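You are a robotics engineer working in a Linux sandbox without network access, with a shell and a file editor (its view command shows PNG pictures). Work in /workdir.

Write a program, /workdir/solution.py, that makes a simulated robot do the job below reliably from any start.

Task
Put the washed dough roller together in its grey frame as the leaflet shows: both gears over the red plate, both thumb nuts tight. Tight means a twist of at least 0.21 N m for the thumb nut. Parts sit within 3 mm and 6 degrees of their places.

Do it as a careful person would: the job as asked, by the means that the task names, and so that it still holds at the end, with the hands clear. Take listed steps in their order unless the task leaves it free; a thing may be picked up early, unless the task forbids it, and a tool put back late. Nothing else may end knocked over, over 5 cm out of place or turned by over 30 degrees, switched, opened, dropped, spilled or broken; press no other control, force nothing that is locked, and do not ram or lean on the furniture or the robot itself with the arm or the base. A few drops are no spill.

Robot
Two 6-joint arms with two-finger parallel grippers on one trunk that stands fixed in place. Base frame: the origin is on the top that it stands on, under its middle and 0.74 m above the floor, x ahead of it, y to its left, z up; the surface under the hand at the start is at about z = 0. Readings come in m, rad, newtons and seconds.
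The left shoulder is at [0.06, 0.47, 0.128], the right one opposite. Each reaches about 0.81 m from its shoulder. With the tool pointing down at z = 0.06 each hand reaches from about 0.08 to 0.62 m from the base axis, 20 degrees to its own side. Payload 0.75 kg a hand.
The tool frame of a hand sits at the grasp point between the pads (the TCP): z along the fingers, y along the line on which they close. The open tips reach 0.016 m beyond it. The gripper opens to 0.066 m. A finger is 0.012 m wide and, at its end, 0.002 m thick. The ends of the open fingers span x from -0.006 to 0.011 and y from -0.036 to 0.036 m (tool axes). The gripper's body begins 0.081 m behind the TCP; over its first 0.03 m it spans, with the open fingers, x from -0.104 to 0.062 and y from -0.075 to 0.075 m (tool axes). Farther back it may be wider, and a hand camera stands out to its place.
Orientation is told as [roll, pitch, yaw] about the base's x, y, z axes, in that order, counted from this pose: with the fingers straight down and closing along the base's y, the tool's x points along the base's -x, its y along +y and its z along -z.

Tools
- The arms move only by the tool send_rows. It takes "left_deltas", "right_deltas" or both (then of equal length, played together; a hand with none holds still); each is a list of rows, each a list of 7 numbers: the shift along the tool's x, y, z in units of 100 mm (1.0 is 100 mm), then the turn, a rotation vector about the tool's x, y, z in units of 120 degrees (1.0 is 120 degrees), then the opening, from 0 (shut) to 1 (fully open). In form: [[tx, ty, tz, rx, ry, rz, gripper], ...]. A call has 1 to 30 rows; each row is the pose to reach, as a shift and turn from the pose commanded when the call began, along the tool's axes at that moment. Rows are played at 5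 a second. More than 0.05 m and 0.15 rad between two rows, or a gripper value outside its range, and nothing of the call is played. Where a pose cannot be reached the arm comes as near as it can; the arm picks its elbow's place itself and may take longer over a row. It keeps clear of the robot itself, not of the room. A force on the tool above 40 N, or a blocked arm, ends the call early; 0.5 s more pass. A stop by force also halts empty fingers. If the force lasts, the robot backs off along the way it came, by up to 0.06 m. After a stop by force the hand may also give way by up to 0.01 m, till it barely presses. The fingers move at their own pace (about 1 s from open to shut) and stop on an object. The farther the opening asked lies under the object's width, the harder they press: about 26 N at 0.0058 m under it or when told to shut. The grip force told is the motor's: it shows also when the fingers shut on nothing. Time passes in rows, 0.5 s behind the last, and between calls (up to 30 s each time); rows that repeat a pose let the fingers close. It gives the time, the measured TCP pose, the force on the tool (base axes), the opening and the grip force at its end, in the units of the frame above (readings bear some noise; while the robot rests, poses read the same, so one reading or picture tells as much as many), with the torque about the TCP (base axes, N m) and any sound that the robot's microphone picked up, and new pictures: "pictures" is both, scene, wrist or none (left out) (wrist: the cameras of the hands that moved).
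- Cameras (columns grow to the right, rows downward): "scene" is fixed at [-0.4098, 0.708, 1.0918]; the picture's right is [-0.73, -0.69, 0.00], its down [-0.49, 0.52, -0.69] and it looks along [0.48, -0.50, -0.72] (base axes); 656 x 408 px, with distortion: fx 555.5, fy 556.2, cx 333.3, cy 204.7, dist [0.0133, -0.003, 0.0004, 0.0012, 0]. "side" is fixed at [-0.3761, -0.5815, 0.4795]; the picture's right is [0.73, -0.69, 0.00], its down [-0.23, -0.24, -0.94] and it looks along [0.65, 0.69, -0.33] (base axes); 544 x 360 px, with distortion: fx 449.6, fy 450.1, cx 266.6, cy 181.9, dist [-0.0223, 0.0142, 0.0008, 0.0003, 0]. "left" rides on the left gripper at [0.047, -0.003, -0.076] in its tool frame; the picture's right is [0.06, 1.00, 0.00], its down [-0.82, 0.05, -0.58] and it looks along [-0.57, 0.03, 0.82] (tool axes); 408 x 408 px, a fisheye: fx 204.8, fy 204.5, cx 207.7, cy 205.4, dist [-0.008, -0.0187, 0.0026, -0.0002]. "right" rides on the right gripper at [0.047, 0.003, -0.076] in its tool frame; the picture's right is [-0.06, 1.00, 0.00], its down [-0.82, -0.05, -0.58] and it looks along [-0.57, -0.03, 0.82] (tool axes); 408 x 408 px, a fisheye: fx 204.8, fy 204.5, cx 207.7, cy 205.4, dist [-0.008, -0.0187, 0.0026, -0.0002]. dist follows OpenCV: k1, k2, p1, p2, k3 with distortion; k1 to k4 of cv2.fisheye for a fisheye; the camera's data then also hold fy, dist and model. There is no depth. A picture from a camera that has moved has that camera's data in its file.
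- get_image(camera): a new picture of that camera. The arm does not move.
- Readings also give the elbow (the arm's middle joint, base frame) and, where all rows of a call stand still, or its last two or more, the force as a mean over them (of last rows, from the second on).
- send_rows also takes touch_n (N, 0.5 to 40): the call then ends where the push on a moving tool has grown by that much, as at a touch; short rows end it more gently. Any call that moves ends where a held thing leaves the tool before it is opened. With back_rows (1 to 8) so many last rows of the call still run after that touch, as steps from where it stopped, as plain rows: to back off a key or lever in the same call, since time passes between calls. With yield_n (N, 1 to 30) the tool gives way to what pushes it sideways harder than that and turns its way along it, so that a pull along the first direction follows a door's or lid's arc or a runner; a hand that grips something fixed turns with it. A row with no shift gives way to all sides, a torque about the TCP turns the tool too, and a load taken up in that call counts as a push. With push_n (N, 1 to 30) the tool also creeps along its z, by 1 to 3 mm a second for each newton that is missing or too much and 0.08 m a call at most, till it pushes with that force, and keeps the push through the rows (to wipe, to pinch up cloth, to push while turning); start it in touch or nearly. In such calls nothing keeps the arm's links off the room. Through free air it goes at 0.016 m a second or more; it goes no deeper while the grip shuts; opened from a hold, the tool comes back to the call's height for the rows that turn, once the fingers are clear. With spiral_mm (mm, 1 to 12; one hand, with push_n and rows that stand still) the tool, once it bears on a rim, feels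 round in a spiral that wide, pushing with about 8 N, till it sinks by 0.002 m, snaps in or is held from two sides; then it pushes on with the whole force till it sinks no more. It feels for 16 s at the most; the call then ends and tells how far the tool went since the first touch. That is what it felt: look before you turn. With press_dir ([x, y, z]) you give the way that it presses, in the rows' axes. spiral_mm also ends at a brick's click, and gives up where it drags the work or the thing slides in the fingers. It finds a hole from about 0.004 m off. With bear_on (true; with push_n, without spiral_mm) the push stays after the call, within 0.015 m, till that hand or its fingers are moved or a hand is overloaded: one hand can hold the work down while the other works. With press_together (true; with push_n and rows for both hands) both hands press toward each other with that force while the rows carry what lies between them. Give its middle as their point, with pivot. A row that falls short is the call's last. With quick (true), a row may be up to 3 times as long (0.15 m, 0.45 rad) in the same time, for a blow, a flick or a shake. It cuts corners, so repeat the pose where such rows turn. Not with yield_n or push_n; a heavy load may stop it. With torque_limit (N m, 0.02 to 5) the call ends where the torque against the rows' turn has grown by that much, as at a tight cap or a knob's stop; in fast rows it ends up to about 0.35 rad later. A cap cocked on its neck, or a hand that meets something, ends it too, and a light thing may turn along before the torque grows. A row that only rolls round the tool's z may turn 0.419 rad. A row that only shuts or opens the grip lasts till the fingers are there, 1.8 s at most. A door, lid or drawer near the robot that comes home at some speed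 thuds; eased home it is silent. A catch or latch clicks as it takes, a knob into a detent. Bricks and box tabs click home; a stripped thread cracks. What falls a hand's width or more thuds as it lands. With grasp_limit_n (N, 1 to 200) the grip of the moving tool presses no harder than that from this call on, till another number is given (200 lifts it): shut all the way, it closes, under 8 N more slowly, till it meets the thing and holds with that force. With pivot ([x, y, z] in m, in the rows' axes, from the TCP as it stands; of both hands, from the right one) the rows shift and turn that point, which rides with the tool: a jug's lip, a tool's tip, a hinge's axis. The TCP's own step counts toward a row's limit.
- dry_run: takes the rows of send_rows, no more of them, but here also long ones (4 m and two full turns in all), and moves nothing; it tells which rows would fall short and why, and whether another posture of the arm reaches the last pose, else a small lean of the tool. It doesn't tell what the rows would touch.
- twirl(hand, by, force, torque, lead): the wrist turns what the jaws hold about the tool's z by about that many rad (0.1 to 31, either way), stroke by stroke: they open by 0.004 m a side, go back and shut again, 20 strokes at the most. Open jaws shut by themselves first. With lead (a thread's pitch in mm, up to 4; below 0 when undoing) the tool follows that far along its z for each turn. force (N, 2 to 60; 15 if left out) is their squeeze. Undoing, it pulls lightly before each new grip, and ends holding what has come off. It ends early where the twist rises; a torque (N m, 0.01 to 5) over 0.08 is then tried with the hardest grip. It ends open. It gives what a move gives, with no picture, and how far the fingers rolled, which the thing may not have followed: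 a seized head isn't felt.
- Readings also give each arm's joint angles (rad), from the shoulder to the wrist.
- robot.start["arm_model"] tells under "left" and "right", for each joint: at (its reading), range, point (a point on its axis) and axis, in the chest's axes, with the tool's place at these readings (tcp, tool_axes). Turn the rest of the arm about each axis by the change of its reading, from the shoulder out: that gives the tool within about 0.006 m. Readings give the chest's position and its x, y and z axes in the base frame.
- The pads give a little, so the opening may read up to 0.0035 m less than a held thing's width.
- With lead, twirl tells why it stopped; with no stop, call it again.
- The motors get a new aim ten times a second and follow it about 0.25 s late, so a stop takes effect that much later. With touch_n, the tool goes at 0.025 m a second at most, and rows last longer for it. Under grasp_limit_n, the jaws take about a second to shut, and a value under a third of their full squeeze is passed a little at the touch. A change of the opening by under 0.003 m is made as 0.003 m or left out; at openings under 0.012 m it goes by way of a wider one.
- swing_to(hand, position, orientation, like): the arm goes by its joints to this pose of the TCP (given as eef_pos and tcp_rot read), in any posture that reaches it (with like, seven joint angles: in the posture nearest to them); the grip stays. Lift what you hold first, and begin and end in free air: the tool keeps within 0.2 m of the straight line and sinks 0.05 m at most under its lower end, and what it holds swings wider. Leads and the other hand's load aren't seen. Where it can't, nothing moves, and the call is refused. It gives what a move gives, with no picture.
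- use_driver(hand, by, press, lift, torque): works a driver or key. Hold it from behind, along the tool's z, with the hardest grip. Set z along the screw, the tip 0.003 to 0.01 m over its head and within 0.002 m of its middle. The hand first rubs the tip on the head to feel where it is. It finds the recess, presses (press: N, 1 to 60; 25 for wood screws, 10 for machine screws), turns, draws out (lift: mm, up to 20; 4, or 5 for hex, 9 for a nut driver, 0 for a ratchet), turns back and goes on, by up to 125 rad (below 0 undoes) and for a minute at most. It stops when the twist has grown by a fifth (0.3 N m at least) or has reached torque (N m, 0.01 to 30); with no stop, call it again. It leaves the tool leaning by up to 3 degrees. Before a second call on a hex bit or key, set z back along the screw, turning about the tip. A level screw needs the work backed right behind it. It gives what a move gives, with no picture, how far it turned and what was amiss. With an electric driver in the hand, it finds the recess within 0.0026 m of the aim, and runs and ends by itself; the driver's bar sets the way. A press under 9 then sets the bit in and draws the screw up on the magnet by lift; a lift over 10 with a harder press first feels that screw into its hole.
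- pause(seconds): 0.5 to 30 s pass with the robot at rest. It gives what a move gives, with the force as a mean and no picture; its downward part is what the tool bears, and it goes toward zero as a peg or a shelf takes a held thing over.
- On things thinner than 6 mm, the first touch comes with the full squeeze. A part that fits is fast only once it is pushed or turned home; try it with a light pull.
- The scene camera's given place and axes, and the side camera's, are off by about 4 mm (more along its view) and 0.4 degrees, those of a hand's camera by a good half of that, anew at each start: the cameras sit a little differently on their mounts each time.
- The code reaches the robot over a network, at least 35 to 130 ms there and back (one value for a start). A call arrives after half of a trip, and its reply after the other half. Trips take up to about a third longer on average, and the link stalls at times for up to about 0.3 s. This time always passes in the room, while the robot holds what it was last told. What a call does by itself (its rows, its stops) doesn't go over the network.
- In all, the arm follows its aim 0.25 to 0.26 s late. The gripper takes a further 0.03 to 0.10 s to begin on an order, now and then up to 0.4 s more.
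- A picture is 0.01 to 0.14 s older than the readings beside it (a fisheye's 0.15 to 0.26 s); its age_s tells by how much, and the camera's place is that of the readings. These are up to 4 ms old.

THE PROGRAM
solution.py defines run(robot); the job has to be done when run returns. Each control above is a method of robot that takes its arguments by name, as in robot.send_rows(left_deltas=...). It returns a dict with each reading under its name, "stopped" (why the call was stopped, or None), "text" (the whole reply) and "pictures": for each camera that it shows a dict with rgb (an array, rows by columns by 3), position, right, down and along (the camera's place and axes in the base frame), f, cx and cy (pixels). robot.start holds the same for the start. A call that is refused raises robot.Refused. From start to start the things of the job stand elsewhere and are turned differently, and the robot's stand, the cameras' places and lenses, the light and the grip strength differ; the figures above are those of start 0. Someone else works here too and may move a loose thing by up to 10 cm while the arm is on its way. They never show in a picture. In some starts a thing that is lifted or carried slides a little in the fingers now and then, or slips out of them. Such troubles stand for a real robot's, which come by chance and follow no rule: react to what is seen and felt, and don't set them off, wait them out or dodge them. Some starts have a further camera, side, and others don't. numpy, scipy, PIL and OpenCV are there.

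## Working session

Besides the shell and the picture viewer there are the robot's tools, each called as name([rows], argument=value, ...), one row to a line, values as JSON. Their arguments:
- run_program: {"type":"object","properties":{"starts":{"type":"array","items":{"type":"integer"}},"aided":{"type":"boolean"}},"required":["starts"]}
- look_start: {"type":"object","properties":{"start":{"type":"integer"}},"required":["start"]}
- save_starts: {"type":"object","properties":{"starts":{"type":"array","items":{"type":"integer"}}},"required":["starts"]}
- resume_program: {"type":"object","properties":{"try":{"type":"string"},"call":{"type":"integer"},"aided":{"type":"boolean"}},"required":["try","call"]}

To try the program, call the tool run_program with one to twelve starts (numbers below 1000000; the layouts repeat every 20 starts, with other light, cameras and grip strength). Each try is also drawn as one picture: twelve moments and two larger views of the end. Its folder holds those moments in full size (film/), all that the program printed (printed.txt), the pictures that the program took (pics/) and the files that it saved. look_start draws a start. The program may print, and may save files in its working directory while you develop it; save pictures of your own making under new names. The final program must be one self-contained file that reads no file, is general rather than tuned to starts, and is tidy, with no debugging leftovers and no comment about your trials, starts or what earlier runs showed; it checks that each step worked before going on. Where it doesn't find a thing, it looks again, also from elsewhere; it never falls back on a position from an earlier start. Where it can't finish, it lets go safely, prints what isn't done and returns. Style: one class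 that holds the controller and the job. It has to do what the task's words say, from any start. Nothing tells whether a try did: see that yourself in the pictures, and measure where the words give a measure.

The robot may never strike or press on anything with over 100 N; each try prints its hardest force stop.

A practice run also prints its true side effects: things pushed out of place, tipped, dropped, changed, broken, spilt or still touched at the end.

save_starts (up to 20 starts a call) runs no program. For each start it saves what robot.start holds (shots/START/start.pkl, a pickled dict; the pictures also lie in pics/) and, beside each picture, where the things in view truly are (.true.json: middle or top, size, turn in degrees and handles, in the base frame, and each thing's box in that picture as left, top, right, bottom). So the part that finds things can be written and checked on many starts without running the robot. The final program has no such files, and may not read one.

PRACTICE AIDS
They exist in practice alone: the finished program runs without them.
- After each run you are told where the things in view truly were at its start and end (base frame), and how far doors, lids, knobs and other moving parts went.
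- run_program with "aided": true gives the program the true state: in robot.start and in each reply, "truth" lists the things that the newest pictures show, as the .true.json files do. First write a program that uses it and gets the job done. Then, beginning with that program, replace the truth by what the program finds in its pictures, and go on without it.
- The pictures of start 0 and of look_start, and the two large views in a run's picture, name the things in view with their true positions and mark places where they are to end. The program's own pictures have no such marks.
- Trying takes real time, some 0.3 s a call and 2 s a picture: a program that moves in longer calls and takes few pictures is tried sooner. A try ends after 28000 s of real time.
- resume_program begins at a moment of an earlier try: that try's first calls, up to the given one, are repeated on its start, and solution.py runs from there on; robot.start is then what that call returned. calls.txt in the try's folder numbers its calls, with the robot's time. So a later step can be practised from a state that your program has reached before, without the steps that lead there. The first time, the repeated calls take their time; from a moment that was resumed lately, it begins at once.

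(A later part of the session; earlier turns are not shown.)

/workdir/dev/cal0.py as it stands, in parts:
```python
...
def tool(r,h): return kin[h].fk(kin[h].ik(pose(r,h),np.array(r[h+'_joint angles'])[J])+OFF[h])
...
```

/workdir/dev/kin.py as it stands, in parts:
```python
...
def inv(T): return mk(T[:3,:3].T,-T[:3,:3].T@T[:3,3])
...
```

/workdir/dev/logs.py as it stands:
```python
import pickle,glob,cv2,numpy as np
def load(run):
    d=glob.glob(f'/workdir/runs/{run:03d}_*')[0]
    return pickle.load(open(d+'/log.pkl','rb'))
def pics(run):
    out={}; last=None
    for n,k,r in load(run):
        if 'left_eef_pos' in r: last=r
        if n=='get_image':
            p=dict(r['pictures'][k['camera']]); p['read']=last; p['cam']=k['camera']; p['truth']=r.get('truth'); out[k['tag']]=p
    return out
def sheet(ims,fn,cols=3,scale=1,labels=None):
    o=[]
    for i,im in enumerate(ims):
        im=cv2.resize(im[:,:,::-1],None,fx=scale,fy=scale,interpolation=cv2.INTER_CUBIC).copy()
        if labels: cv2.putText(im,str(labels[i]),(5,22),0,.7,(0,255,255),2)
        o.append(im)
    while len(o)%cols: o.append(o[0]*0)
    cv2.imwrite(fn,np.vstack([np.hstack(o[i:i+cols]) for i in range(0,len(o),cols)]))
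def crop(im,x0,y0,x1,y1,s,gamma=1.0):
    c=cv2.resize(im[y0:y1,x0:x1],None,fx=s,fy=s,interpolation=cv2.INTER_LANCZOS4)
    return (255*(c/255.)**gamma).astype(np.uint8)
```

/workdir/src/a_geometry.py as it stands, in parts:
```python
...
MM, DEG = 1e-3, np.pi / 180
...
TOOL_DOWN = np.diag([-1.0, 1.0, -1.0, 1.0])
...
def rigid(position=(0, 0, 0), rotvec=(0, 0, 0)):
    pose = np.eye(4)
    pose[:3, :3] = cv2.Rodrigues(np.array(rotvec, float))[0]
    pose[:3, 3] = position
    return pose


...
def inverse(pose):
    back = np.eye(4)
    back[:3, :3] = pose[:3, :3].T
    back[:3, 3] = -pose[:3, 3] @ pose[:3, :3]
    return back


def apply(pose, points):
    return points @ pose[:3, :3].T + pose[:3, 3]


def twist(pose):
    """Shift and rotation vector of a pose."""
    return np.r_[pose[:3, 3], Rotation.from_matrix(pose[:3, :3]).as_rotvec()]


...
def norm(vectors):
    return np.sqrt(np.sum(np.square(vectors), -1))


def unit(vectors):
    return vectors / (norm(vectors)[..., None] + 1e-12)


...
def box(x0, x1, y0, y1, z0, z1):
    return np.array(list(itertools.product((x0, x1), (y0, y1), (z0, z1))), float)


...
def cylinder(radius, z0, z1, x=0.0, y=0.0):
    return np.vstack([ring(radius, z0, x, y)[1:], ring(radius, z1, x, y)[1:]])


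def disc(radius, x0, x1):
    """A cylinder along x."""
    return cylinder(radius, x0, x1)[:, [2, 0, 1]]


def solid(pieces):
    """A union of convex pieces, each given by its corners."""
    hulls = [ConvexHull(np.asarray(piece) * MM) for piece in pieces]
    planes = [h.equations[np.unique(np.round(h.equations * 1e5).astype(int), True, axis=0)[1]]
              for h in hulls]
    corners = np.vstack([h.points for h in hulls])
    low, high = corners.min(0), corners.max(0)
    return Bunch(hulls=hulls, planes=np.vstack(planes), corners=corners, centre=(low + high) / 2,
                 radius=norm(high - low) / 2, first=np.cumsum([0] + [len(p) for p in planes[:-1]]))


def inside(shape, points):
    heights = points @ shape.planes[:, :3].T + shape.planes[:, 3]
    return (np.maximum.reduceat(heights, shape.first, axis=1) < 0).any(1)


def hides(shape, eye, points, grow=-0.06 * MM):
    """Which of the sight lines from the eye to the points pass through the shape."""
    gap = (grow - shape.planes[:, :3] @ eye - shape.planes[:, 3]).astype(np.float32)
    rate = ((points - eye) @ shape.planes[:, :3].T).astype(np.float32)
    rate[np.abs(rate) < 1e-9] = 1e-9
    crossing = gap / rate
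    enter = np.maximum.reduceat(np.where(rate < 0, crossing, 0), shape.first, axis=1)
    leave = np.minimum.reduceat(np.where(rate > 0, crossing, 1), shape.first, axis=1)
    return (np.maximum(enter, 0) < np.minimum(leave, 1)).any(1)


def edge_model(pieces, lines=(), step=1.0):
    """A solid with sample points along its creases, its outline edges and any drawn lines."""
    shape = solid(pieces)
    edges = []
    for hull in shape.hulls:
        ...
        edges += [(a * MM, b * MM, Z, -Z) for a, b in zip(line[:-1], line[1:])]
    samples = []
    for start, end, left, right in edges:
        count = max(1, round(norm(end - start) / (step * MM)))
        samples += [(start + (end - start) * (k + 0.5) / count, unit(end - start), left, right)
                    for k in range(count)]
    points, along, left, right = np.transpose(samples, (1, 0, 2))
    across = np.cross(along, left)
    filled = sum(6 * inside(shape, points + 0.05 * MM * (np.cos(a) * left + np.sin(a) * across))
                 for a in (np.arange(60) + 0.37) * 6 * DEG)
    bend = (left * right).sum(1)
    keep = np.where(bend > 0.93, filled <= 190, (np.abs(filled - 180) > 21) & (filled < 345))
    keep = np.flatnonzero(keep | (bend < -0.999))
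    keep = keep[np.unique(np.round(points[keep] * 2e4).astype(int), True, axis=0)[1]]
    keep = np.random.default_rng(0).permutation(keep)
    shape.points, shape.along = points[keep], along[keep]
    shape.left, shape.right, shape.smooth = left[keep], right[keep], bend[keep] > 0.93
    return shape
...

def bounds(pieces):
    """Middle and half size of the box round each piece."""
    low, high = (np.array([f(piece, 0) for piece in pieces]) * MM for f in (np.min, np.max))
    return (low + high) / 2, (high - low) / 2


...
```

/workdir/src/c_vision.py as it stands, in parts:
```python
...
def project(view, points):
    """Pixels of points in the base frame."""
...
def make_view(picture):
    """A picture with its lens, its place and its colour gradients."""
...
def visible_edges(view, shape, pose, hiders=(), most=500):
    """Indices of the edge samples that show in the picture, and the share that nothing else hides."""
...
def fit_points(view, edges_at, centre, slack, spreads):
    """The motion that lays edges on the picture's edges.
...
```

View /workdir/v/a.png

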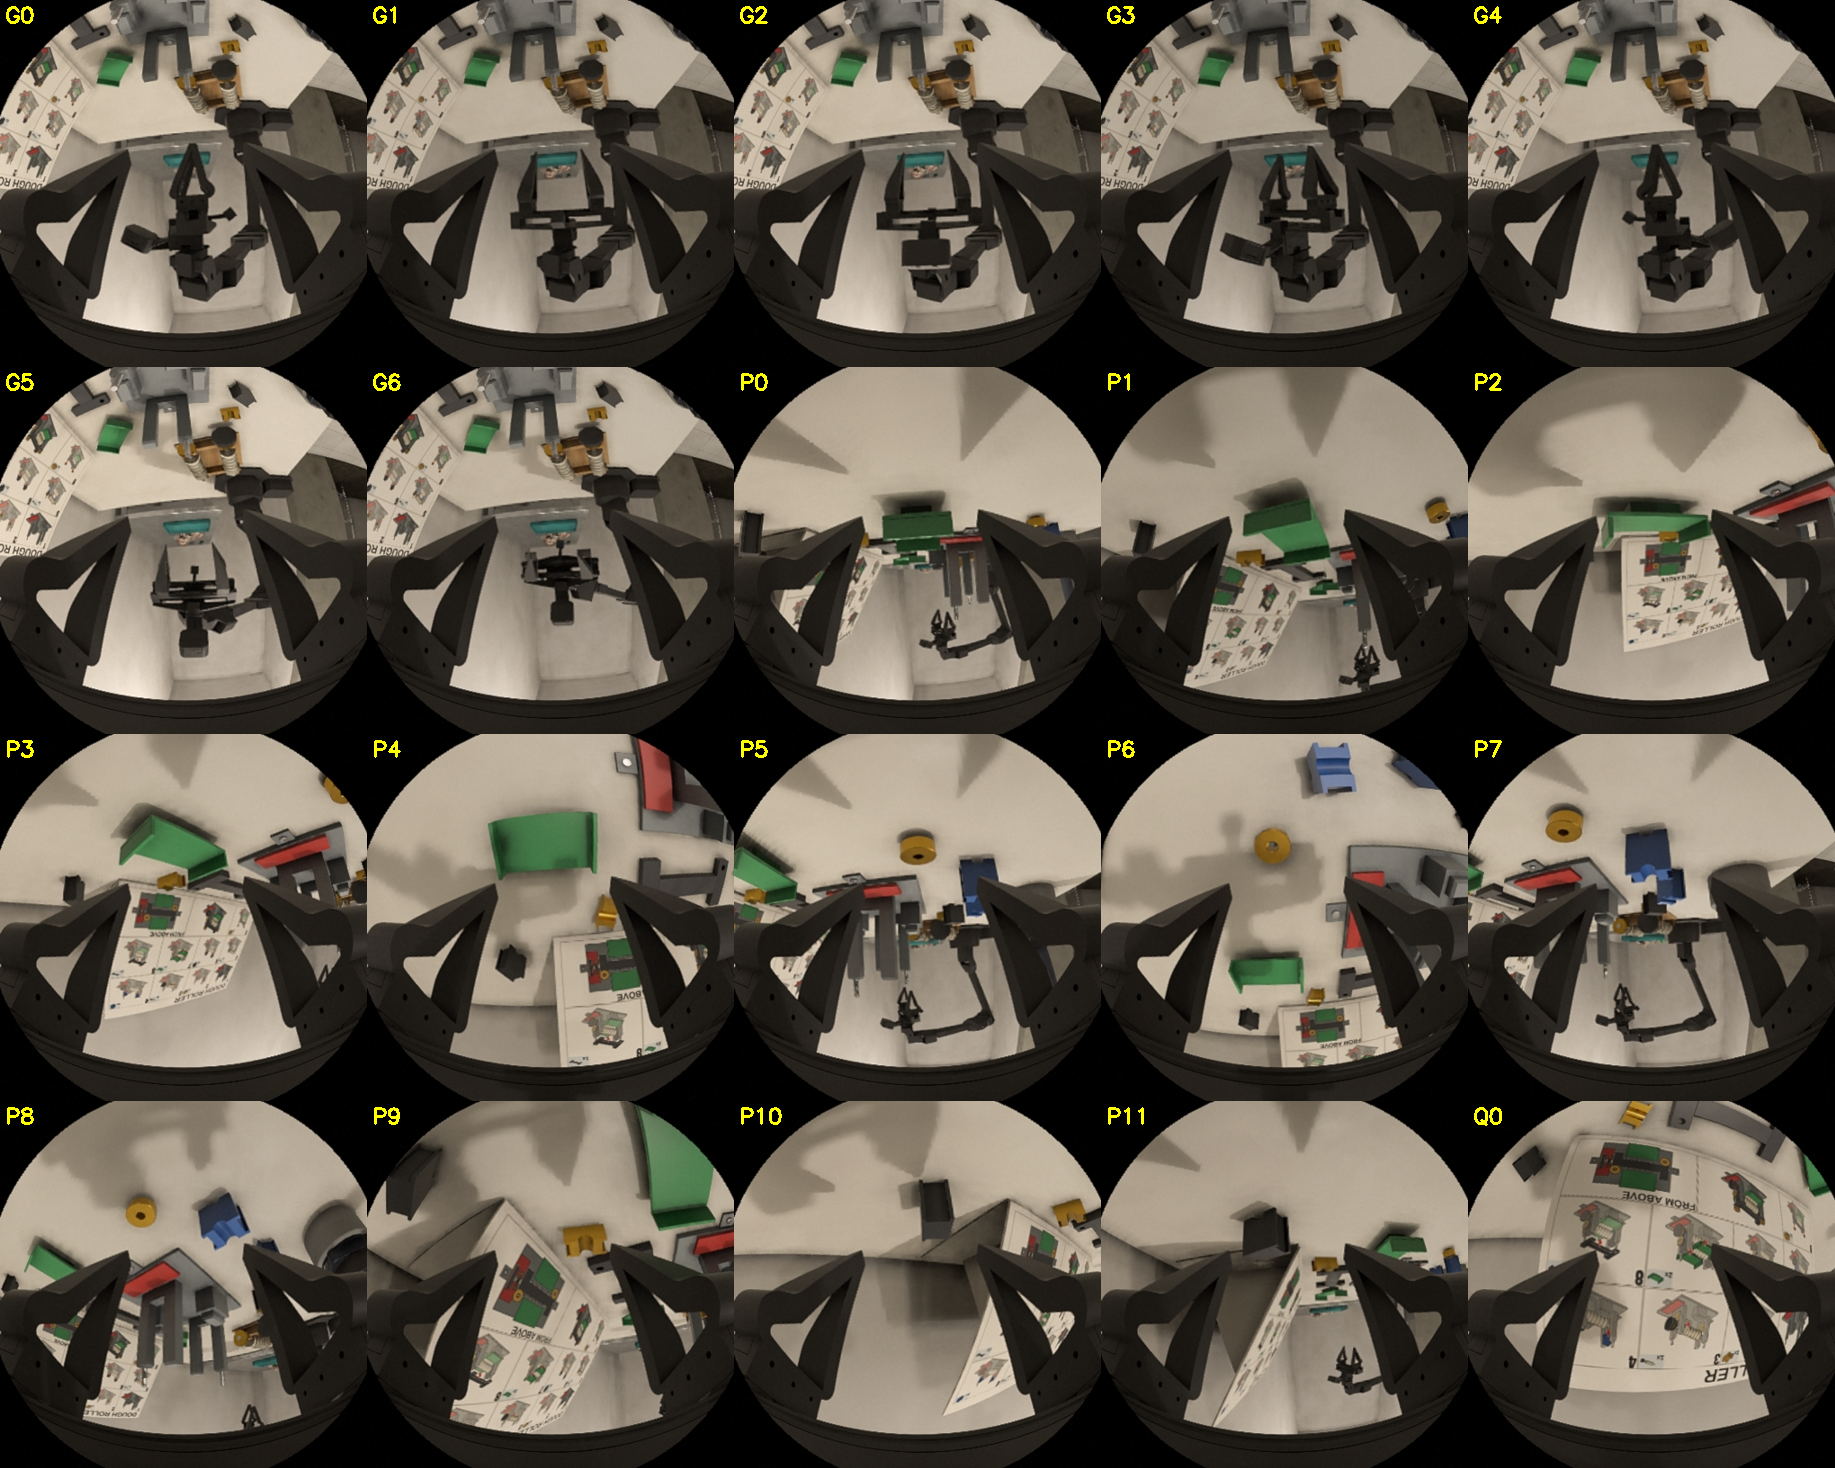

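View /workdir/v/b.png

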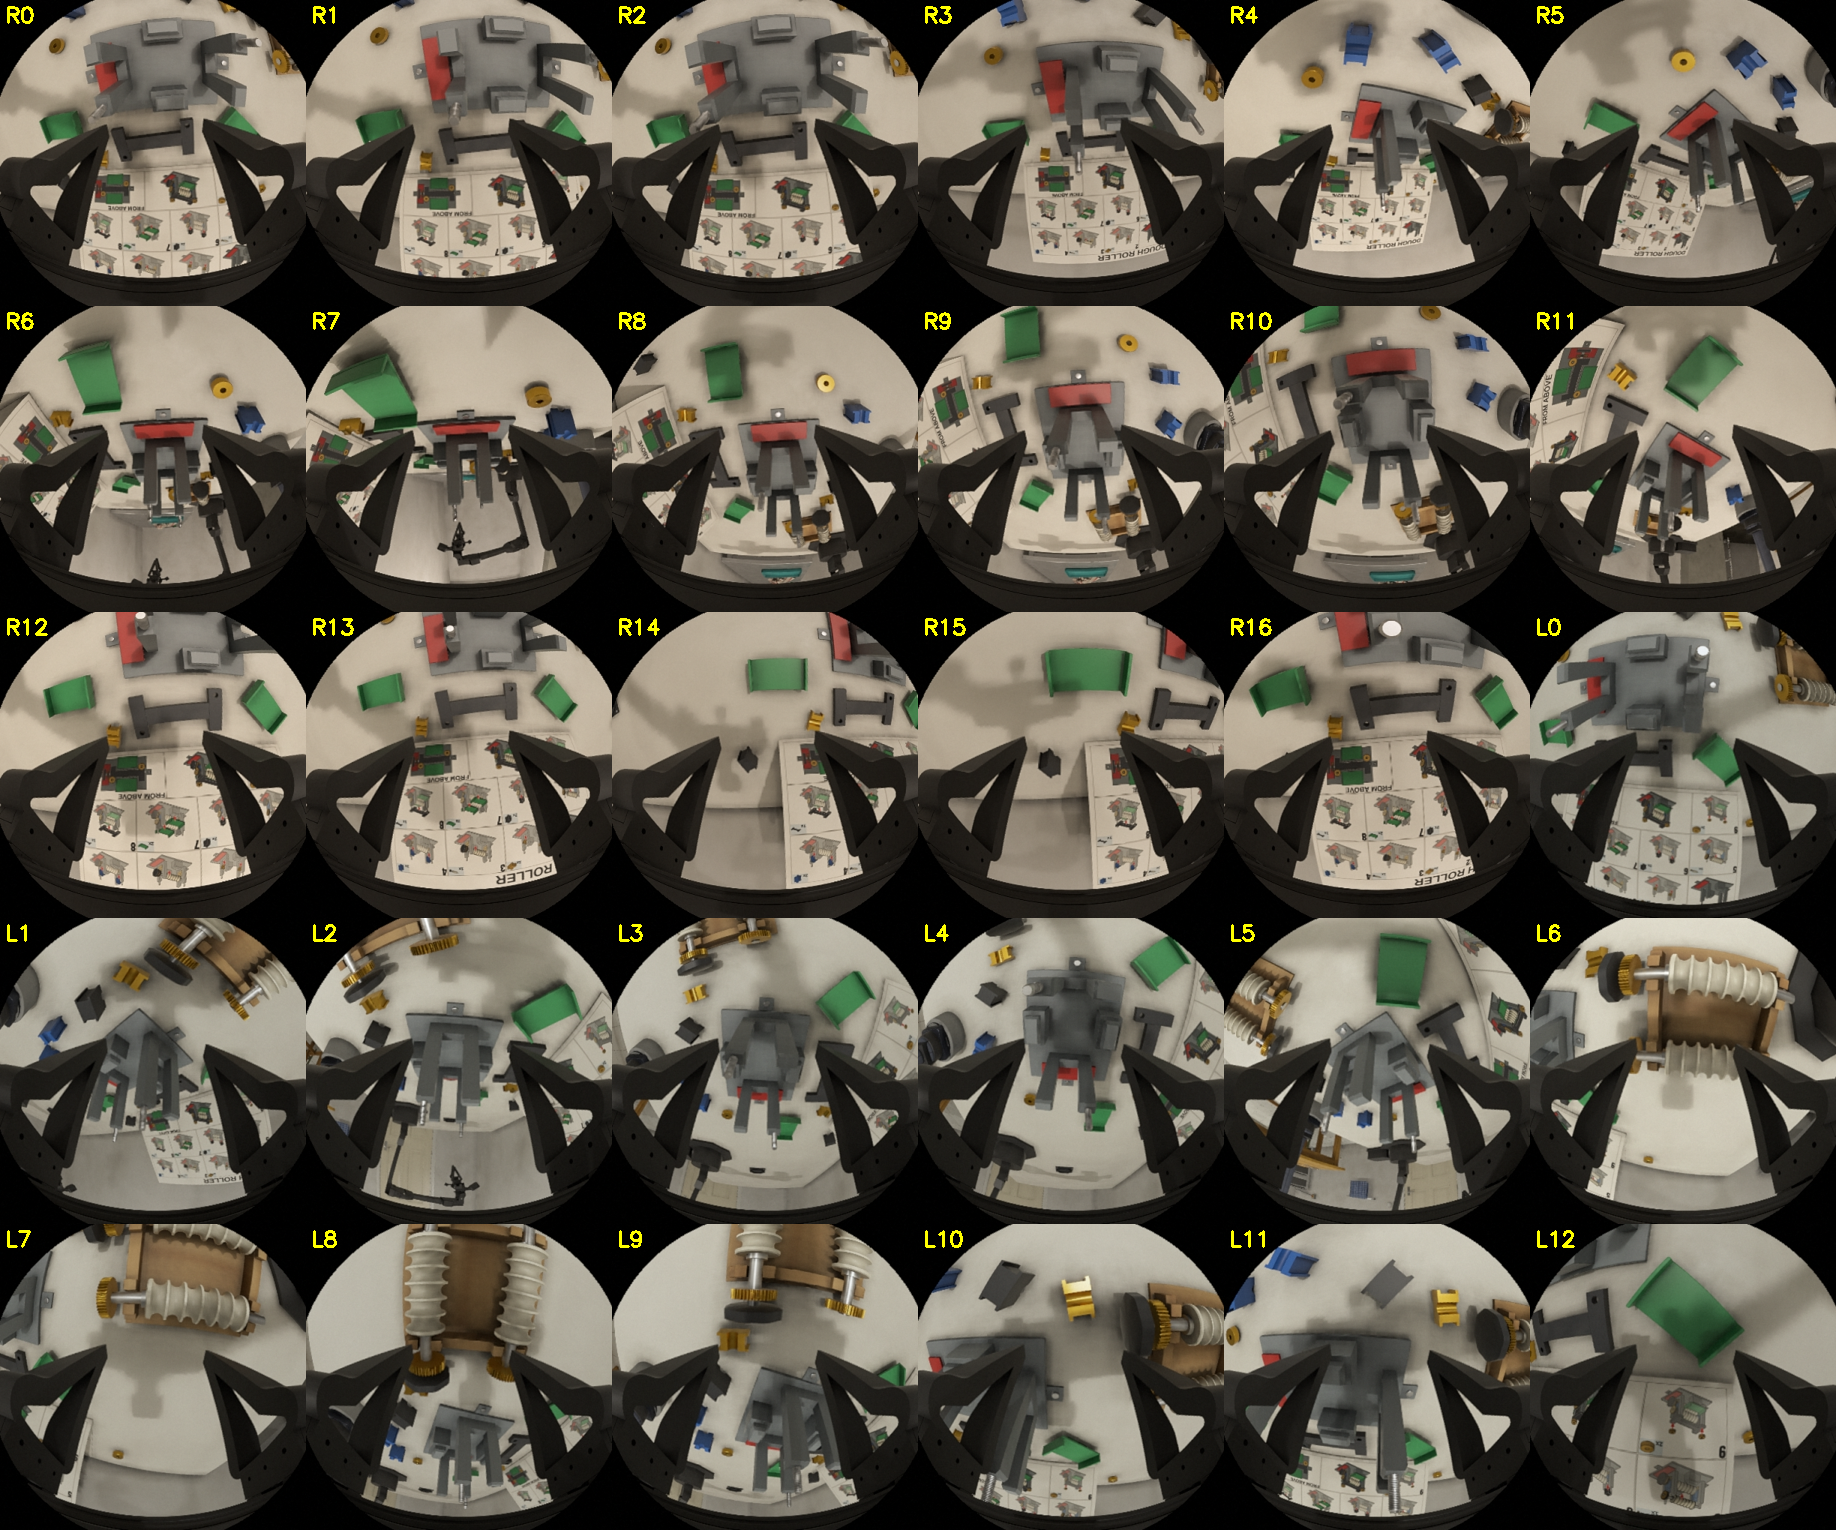

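```bash
cd /workdir; python - <<'E'
import re
s=open('src/a_geometry.py').read()
i=s.index('def bounds(pieces)')
s=s[:i].rstrip()+'\n'
s=s.replace('''    return Bunch(hulls=hulls, planes=np.vstack(planes), corners=corners, centre=(low + high) / 2,
                 radius=norm(high - low) / 2, first=np.cumsum([0] + [len(p) for p in planes[:-1]]))


def inside(shape, points):
    heights = points @ shape.planes[:, :3].T + shape.planes[:, 3]
    return (np.maximum.reduceat(heights, shape.first, axis=1) < 0).any(1)
''','''    return Bunch(hulls=hulls, planes=np.vstack(planes), corners=corners, centre=(low + high) / 2,
                 half=(high - low) / 2, radius=norm(high - low) / 2,
                 first=np.cumsum([0] + [len(p) for p in planes[:-1]]))


def distance(shape, points):
    """How far at least each point lies outside the shape; below zero inside it."""
    heights = points @ shape.planes[:, :3].T + shape.planes[:, 3]
    return np.maximum.reduceat(heights, shape.first, axis=1).min(1)


def clearance(points, things, far=0.03):
    """Least distance of the points from the (shape, pose) things, counted up to `far`."""
    least = far
    middle = points.mean(0)
    radius = norm(points - middle).max()
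    for shape, pose in things:
        if norm(apply(pose, shape.centre) - middle) < radius + shape.radius + least:
            local = (points - pose[:3, 3]) @ pose[:3, :3]
            local = local[(np.abs(local - shape.centre) < shape.half + max(least, 0)).all(1)]
            if len(local):
                least = min(least, distance(shape, local).min())
    return least
''')
s=s.replace('''sum(6 * inside(shape, points + 0.05 * MM * (np.cos(a) * left + np.sin(a) * across))
                 for a in''','''sum(6 * (distance(shape, points + 0.05 * MM * (np.cos(a) * left + np.sin(a) * across)) < 0)
                 for a in''')
open('src/a_geometry.py','w').write(s)
E
cat > src/b_models.py <<'E'


# ---------------------------------------------------------------- the things
# In the frame's axes x runs along the rollers toward the red plate.

def frame_pieces():
    pieces = [box(-85, 115, -75, 75, 0, 8), box(79, 112.5, -50, 50, 8, 12.5),
              box(115, 138, -12.4, 12.4, 0, 3), box(-108, -85, -12.4, 12.4, 0, 3)]
    post = np.vstack([box(57, 73, 15.5, 36, 8, 124), box(59, 71, 17.5, 36, 124, 128)])
    key = np.vstack([box(-20, 20, 43, 63, 45.6, 53.6), box(-18, 18, 45, 61, 53.6, 58.3)])
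    for side in (1, -1):
        pieces += [post * [side, 1, 1], post * [side, -1, 1],
                   box(57, 73, -15.5, 15.5, 8, 30) * [side, 1, 1],
                   cylinder(3.8, 128, 156, 65 * side, 27 * side),
                   box(-25.7, 25.7, 37.2, 68.7, 8, 45.6) * [1, side, 1], key * [1, side, 1]]
    return pieces


def block_pieces(height, groove_above, groove_below):
    angles = np.linspace(0, np.pi / 2, 5)
    arc = 6.5 * np.c_[np.sin(angles), np.cos(angles)]
    half = [box(-11.5, 11.5, 6.5, 15, 0, height), box(8.5, 11.5, 15, 19, 0, height),
            box(-11.5, -8.5, 15, 19, 0, height)]
    half += [np.array([(x, y, z) for x in (-11.5, 11.5) for y, depth in arc[k:k + 2]
                       for z in (depth * groove_below, height - depth * groove_above)]) for k in range(4)]
    return half + [piece * [1, -1, 1] for piece in half]


def roller_pieces(handwheel, ribs=True):
    pieces = [disc(6, -83, 100.5 if handwheel else 93), disc(9.3, -53, 53), disc(21, 83.2, 92.6),
              disc(14 if ribs else 20.1, -48.6, 48.6)]
    if ribs:
        pieces += [disc(20.1, 15.33 * k - 1.15, 15.33 * k + 1.15) for k in range(-2, 3)]
        pieces += [disc(20.1, 44.7, 48.6), disc(20.1, -48.6, -44.7)]
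    return pieces + [disc(27.5, 100.5, 110)] * handwheel


def chute_pieces():
    return [box(-46, 46, -28, 28, 15, 18), box(42.5, 46, -28, 28, 18, 34),
            box(-46, -42.5, -28, 28, 18, 34), box(-24.5, 24.5, -14.3, 14.3, 0, 15)]


def bridge_pieces():
    return [box(53, 77, -38, 38, 0, 12), box(-77, -53, -38, 38, 0, 12), box(-53, 53, -14, 14, 0, 12)]


def leaflet_model(slope=62 * DEG):
    """The leaning board with its printed grid and its prop; y runs away from the reader."""
    def on_board(across, up, out=0.0):
        return [across, -96.5 + up * np.cos(slope) - out * np.sin(slope),
                up * np.sin(slope) + out * np.cos(slope)]

    board = np.array([on_board(across, up, out)
                      for across in (-210, 210) for up in (0, 300) for out in (0, -1)])
    lines = [(-202, up, 202, up) for up in (8, 95, 183, 270)] + [(u, 95, u, 270) for u in (-101, 0, 101)]
    return edge_model([board], [np.array([on_board(a, b, 0.1), on_board(c, d, 0.1)]) for a, b, c, d in lines],
                      step=5)


def finger_pieces(opening):
    """Blade, root and carriage of both fingers, in the tool's axes."""
    blade = np.vstack([box(-1.6, 8, 0, 3, 15, 15.4), box(-13, 14.5, 3.3, 22, -20, -20),
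                       box(-25, 21, 5.5, 27, -45, -45)])
    pieces = [blade, box(-29, 29.5, 6.5, 29, -62, -41), box(-21, 20, 7.5, 28, -74, -60)]
    return [(piece + Y * opening / MM / 2) * [1, side, 1] for side in (1, -1) for piece in pieces]


def finger_lines(opening):
    """Points and directions of the finger edges that the hand camera sees against the room."""
    corners = np.array([(7.96, 0, 15.4), (-0.9, -0.15, 14.9), (-23.1, 6.1, -45.6),
                        (7.95, 3.56, 15.6), (14.2, 22.2, -19.9)]) * MM + Y * opening / 2
    points, along = [], []
    for a, b, count in ((0, 1, 8), (1, 2, 30), (3, 4, 25)):
        for side in (1, -1):
            start, end = corners[[a, b]] * [1, side, 1]
            points += list(start + np.linspace(0.1, 0.92, count)[:, None] * (end - start))
            along += [unit(end - start)] * count
    return np.array(points), np.array(along)


FRAME = edge_model(frame_pieces(), step=2)
LEAFLET = leaflet_model()
PALM = solid([box(-22, 19, -75, 75, -100, -73), box(-33, 28, -30, 30, -135, -84),
              box(-102, -48, -21, 21, -150, -90), box(38, 55, -9, 9, -95, -72),
              box(-35, 35, -35, 35, -235, -130)])
E
cat > dev/lib.py <<'E'
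"""dev access to the final-style sources"""
import sys,glob,os,pickle,json,time
_src=''.join(open(f).read() for f in sorted(glob.glob('/workdir/src/[a-z]_*.py')))
open('/tmp/all_src.py','w').write(_src)
exec(compile(_src,'/tmp/all_src.py','exec'))
np.set_printoptions(suppress=True,precision=2,linewidth=170)
def shot(n): return pickle.load(open(f'/workdir/shots/{n}/start.pkl','rb'))
def truth(n): return json.load(open(f'/workdir/shots/{n}/all.json'))
def overlay(view,things=(),scale=2,gamma=.7,hiders=(),pts=(),label=None,box_=None):
    im=(255*(np.clip(view.rgb,0,255)/255)**gamma).astype(np.uint8)
    im=cv2.resize(im,None,fx=scale,fy=scale,interpolation=cv2.INTER_CUBIC)
    cols=[(255,0,0),(0,255,255),(255,0,255),(0,255,0),(255,255,0),(0,0,255)]
    P=[apply(p,s.points[visible_edges(view,s,p,[h for h in hiders if h[1] is not p],700)[0]]) for s,p in things]+list(pts)
    for i,X_ in enumerate(P):
        if len(X_):
            for u in (project(view,X_)+.5)*scale-.5:
                if abs(u).max()<9999: cv2.circle(im,(int(u[0]*8),int(u[1]*8)),max(1,int(scale*2.5)),cols[i%6],-1,cv2.LINE_AA,3)
    if box_ is not None:
        x0,y0,x1,y1=[int(v*scale) for v in box_]; im=np.ascontiguousarray(im[y0:y1,x0:x1])
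    if label is not None: cv2.putText(im,str(label),(4,16),0,.55,(0,0,0),3); cv2.putText(im,str(label),(4,16),0,.55,(255,255,0),1)
    return im
def sheet(ims,fn='/workdir/v/a.png',cols=3,scale=1):
    h=max(i.shape[0] for i in ims); w=max(i.shape[1] for i in ims)
    o=[np.pad(i,((0,h-i.shape[0]),(0,w-i.shape[1]),(0,0))) for i in ims]
    while len(o)%cols: o.append(o[0]*0)
    im=np.vstack([np.hstack(o[i:i+cols]) for i in range(0,len(o),cols)])
    if scale!=1: im=cv2.resize(im,None,fx=scale,fy=scale,interpolation=cv2.INTER_AREA)
    cv2.imwrite(fn,im[:,:,::-1])
E
cat > dev/t15.py <<'E'
from lib import *
t=time.time()
def toolpose(r,h):
    T=rigid(r[h+'_eef_pos']); T[:3,:3]=Rotation.from_euler('xyz',r[h+'_tcp_rot']).as_matrix()@TOOL_DOWN[:3,:3]; return T
E=[];ims=[]
for n in range(20):
    st=shot(n)
    for h in('right','left'):
        v=make_view(st['pictures'][h]); M=inverse(toolpose(st,h))@v.pose; v.pose=M
        P,D=finger_lines(st[h+'_gripper_width'])
        t=time.time()
        rs=[fit_points(v,lambda m:(P,D),np.eye(4)@rigid(M[:3,3]),[2*MM]*3+[.003]*3,sp) for sp in ((8,8,6,5,4,3,2,1.5,1,1,.8,.7,.7),)]
        r=rs[0]; d=twist(inverse(rigid(M[:3,3]))@r.motion@rigid(M[:3,3]))*1e3; E.append(d)
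        print(n,h,d,round(r.quality,2),np.sqrt(np.diag(np.linalg.inv(r.information+np.diag(1/np.square([2*MM]*3+[.003]*3)))))*1e3,round(time.time()-t,3))
        ims.append((r.quality,overlay(v,pts=[apply(r.motion,P)],label=f'{n}{h}',box_=(0,130,408,408))))
print(np.mean(E,0),np.std(E,0))
sheet([i for q,i in sorted(ims,key=lambda a:a[0])[:6]],cols=2)
E
cd dev; time python t15.py
```

```text
0 right [-0.28 -0.19  3.49  0.92  1.54 -2.57] 0.88 [0.18 0.26 0.3  2.3  2.63 1.82] 0.015
0 left [-0.3  -0.42 -1.29  0.59  0.01 -1.07] 0.86 [0.18 0.26 0.29 2.27 2.61 1.83] 0.015
1 right [ 0.36 -1.04  0.16  2.38  0.1  -0.76] 0.88 [0.18 0.26 0.29 2.28 2.61 1.8 ] 0.015
1 left [-0.43  1.69 -1.85  1.41  0.46 -1.32] 0.88 [0.18 0.26 0.29 2.27 2.61 1.81] 0.015
2 right [-1.67 -1.8   2.13 -0.11  0.    0.44] 0.87 [0.19 0.26 0.3  2.29 2.64 1.87] 0.015
2 left [-3.4   0.32  3.49  1.54  0.78 -1.83] 0.85 [0.19 0.27 0.32 2.33 2.67 1.88] 0.014
3 right [ 2.19  0.23 -0.77 -0.6   1.75  1.19] 0.87 [0.18 0.26 0.29 2.27 2.6  1.77] 0.015
3 left [ 0.71  1.73 -5.03  2.11 -0.3  -2.26] 0.85 [0.18 0.26 0.28 2.27 2.6  1.79] 0.014
4 right [ 2.8  -1.62  0.33 -4.14  1.8   5.44] 0.86 [0.18 0.26 0.29 2.28 2.6  1.76] 0.015
4 left [ 0.63 -0.38 -0.35 -0.79  1.75  2.87] 0.87 [0.18 0.26 0.29 2.28 2.61 1.78] 0.019
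5 right [ 1.49 -0.76  0.24  0.36  1.44  1.6 ] 0.87 [0.18 0.26 0.3  2.29 2.61 1.79] 0.015
5 left [ 1.18 -1.52 -0.19  3.23 -0.51 -1.45] 0.86 [0.18 0.26 0.29 2.28 2.61 1.78] 0.015
6 right [-1.31  0.35  0.24 -0.97  1.7   1.29] 0.87 [0.19 0.26 0.3  2.28 2.63 1.85] 0.014
6 left [-1.42 -0.66  0.29  0.01  0.6   1.3 ] 0.88 [0.19 0.27 0.3  2.29 2.63 1.84] 0.015
7 right [-0.93 -2.39  2.46  2.77  0.78 -1.47] 0.87 [0.19 0.26 0.3  2.29 2.64 1.85] 0.015
7 left [ 0.07  0.76  0.14  0.56  0.9  -0.47] 0.84 [0.19 0.26 0.3  2.28 2.64 1.84] 0.014
8 right [ 0.71 -0.24  0.87 -0.8   1.19  0.16] 0.87 [0.18 0.26 0.3  2.28 2.62 1.8 ] 0.015
8 left [ 1.29 -2.12 -2.69  1.25 -0.02  2.56] 0.84 [0.18 0.26 0.28 2.27 2.59 1.8 ] 0.015
9 right [ 3.85 -0.05 -0.51 -0.78  1.71  0.8 ] 0.84 [0.18 0.26 0.29 2.27 2.6  1.75] 0.015
9 left [ 3.85 -2.31 -4.58  2.27  0.88  0.76] 0.86 [0.18 0.26 0.28 2.25 2.56 1.71] 0.015
10 right [-2.47  0.66  2.65 -1.19  1.41 -0.09] 0.86 [0.19 0.27 0.31 2.3  2.65 1.87] 0.014
10 left [-0.62 -0.87  0.98  3.54  1.16 -3.4 ] 0.87 [0.19 0.26 0.3  2.29 2.62 1.82] 0.014
11 right [-3.41  0.56  2.76  0.08 -0.48  0.53] 0.84 [0.19 0.27 0.31 2.3  2.66 1.94] 0.015
11 left [-0.06 -1.76 -1.14  0.79  1.25  3.11] 0.87 [0.18 0.26 0.29 2.28 2.61 1.8 ] 0.014
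12 right [ 1.84  0.77 -0.74 -0.17  1.43 -0.63] 0.88 [0.18 0.26 0.29 2.27 2.6  1.77] 0.014
12 left [ 1.57 -0.28 -2.11  1.07  1.45 -1.09] 0.87 [0.18 0.26 0.29 2.27 2.59 1.75] 0.014
13 right [-3.15  0.61  2.11  1.62  0.46 -2.54] 0.85 [0.19 0.27 0.31 2.3  2.66 1.92] 0.014
13 left [-1.   -0.86  1.56 -0.32  0.54  3.49] 0.83 [0.19 0.26 0.31 2.33 2.64 1.84] 0.014
14 right [ 0.44 -2.96 -0.88 -0.41  2.31  2.65] 0.86 [0.18 0.26 0.29 2.28 2.61 1.82] 0.014
14 left [ 0.23 -0.2  -2.76 -0.43 -0.09  3.6 ] 0.87 [0.18 0.26 0.29 2.27 2.6  1.8 ] 0.014
15 right [ 4.39 -1.67 -2.41  1.76  0.84 -2.77] 0.88 [0.18 0.26 0.28 2.26 2.57 1.71] 0.015
15 left [-1.2   1.53 -1.54 -0.3  -0.51  0.32] 0.87 [0.19 0.27 0.29 2.27 2.62 1.85] 0.014
16 right [-1.2   1.14  5.26 -0.87  1.18 -0.39] 0.88 [0.19 0.26 0.31 2.31 2.65 1.85] 0.015
16 left [-1.99  0.01 -0.44  2.24  0.98 -0.99] 0.87 [0.19 0.27 0.29 2.28 2.63 1.85] 0.015
17 right [ 2.28  1.08  1.11  0.47  0.91 -1.03] 0.87 [0.18 0.26 0.29 2.28 2.6  1.76] 0.015
17 left [-1.53 -0.27 -0.76  0.74 -0.2  -1.69] 0.87 [0.19 0.27 0.29 2.28 2.63 1.85] 0.015
18 right [ 1.34 -1.26  0.35 -2.3   0.48  2.3 ] 0.87 [0.18 0.26 0.29 2.28 2.61 1.8 ] 0.015
18 left [ 1.59  1.09 -1.63  4.24  1.64 -2.95] 0.87 [0.18 0.26 0.29 2.28 2.59 1.75] 0.014
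19 right [ 0.28 -0.65  0.79  0.89  1.09  0.25] 0.87 [0.18 0.26 0.3  2.28 2.62 1.81] 0.015
19 left [-2.47  1.59  1.39  2.03  1.14 -3.55] 0.86 [0.19 0.27 0.3  2.29 2.65 1.89] 0.014
[ 0.11 -0.3   0.03  0.62  0.84  0.01] [1.92 1.2  2.1  1.6  0.73 2.11]
real	0m2.132s
user	0m2.174s
sys	0m0.267s
```

```bash
cd /workdir; df -h . | tail -1; du -sh runs/004_start0/*; ls runs/004_start0/pics | head -8; cat runs/004_start0/pics/$(ls runs/004_start0/pics | grep json | sed -n 6p); cd dev; python - <<'E'
from logs import *
L=load(4)
for n,k,r in L[1:60]:
    if n=='get_image': print(n,r.keys(),r['text'][:400]); break
print(L[1][2]['text'][:300]); print(L[3][2]['text'])
E
cat > t16.py <<'E'
from lib import *
import logs,cal0
P3=logs.pics(3); P4=logs.pics(4); P={**P3,**P4}
def V(t):
    p=P[t]; v=make_view(p); v.pose=cal0.cam(p); T=cal0.tool(p['read'],p['cam']); v.fingers=[(solid(finger_pieces(p['read'][p['cam']+'_gripper_width'])),T)]; return v
if __name__=='__main__':
    vs=[V(t) for t in('R12','R13','R14','R16','Q0','P2','P3','P4','P9','L12','L0')]
    for s in(58,60,61,62,63,64,66):
        m=leaflet_model(s*DEG); out=[]
        for v in vs:
            r=fit(v,m,rigid([.573,.006,0],[0,0,-np.pi/2]),[.01,.01,.001,.002,.002,.02],spreads=(6,5,4,3,2,1.5,1,1))
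            out.append(r.quality)
        print(s,np.round(out,2),np.mean(out))
    m=leaflet_model(62*DEG); ims=[]
    for v in vs[1:10]:
        r=fit(v,m,rigid([.573,.006,0],[0,0,-np.pi/2]),[.01,.01,.001,.002,.002,.02],spreads=(6,5,4,3,2,1.5,1,1)); print(twist(r.pose)*1e3)
        ims.append(overlay(v,[(m,r.pose)],1.5))
    sheet(ims)
E
python t16.py
```

```text
/dev/vda        252G  1.6G   80G   2% /
4.0K	runs/004_start0/calls.txt
2.9M	runs/004_start0/film
1.2M	runs/004_start0/film.png
15M	runs/004_start0/log.pkl
6.2M	runs/004_start0/pics
8.0K	runs/004_start0/printed.txt
8.0K	runs/004_start0/solution.py
000_left.json
000_left.png
000_right.json
000_right.png
000_scene.json
000_scene.png
000_side.json
000_side.png
{"position": [0.2872, -0.3442, 0.3182], "right": [0.0616, 0.998, -0.012], "down": [0.8327, -0.0447, 0.5519], "along": [0.5503, -0.044, -0.8338], "f": 204.8, "cx": 207.7, "cy": 205.4, "fy": 204.5, "dist": [-0.008, -0.0187, 0.0026, -0.0002], "model": "fisheye", "age_s": 0.225}clock: 1.5
left_eef_pos: [0.3257, 0.1404, 0.282]
left_tcp_rot: [0.012, 0.01, -0.002]
left_ft_force: [-2.6, 3.1, -4.0]
left_torque: [-0.33, -0.16, -0.02]
left_gripper_width: 0.0659
left_finger_force: 0.0
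left_joint angles: [0.892, 0.271, 0.0, 1.028, 0.0, 1.859, 0.89]
left_elbow: [0.146, 0.363, 0.4009
clock: 3.5
left_eef_pos: [0.2807, 0.0906, 0.1986]
left_tcp_rot: [0.005, 0.002, -0.002]
left_ft_force: [2.8, -2.7, 7.3]
left_mean force: [2.7, -3.54, 6.58]
left_torque: [0.29, 0.21, -0.04]
left_gripper_width: 0.0659
left_finger_force: 0.0
left_joint angles: [1.044, 0.279, 0.0, 1.295, 0.0, 1.573, 1.04]
left_elbow: [0.1299, 0.3491, 0.4002]
right_eef_pos: [0.3321, -0.3482, 0.2417]
right_tcp_rot: [-0.014, 0.03, -0.002]
right_ft_force: [11.7, 6.0, 5.5]
right_mean force: [11.54, 6.2, 6.65]
right_torque: [-0.12, 0.38, -0.03]
right_gripper_width: 0.0659
right_finger_force: 0.0
right_joint angles: [0.421, -0.18, 0.0, 1.726, 0.0, 1.63, 0.422]
right_elbow: [0.0641, -0.468, 0.434]
left joints allow a turn about the tool's z of: [4.014, -1.92]
chest position: [-0.0002, 0.0002, 0.1281]
chest axes: [[1.0, 0.0, 0.0], [0.0, 1.0, 0.0], [0.0, 0.0, 1.0]]
58 [0.61 0.64 0.61 0.55 0.55 0.63 0.61 0.59 0.52 0.6  0.61] 0.59236985
60 [0.59 0.7  0.62 0.68 0.69 0.71 0.68 0.69 0.55 0.6  0.68] 0.6539087
61 [0.6  0.72 0.67 0.73 0.71 0.72 0.71 0.68 0.58 0.58 0.68] 0.67077917
62 [0.63 0.74 0.66 0.71 0.72 0.71 0.7  0.65 0.6  0.58 0.66] 0.6701068
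63 [0.64 0.73 0.68 0.68 0.69 0.7  0.69 0.63 0.59 0.55 0.67] 0.6605055
64 [0.58 0.69 0.66 0.68 0.65 0.69 0.69 0.63 0.56 0.48 0.65] 0.6320959
66 [0.62 0.67 0.66 0.66 0.52 0.61 0.55 0.63 0.53 0.56 0.67] 0.60684794
[  585.06     4.85     2.19     1.22     1.41 -1577.23]
[  581.62     4.03     1.61    -0.15     2.08 -1552.18]
[  584.51     4.79     1.75    -0.71     2.52 -1568.99]
[  584.23     3.24     2.76    -2.86    -0.3  -1576.59]
[  578.22     2.08    -0.75     1.2      2.67 -1578.54]
[  581.87     2.61     1.15    -1.11     0.54 -1571.64]
[  585.36     2.27     2.01    -1.35    -0.38 -1579.68]
[  585.55    10.52     2.26     0.76     0.96 -1594.86]
[  576.33     3.32     0.21    -0.02     0.52 -1582.17]
```

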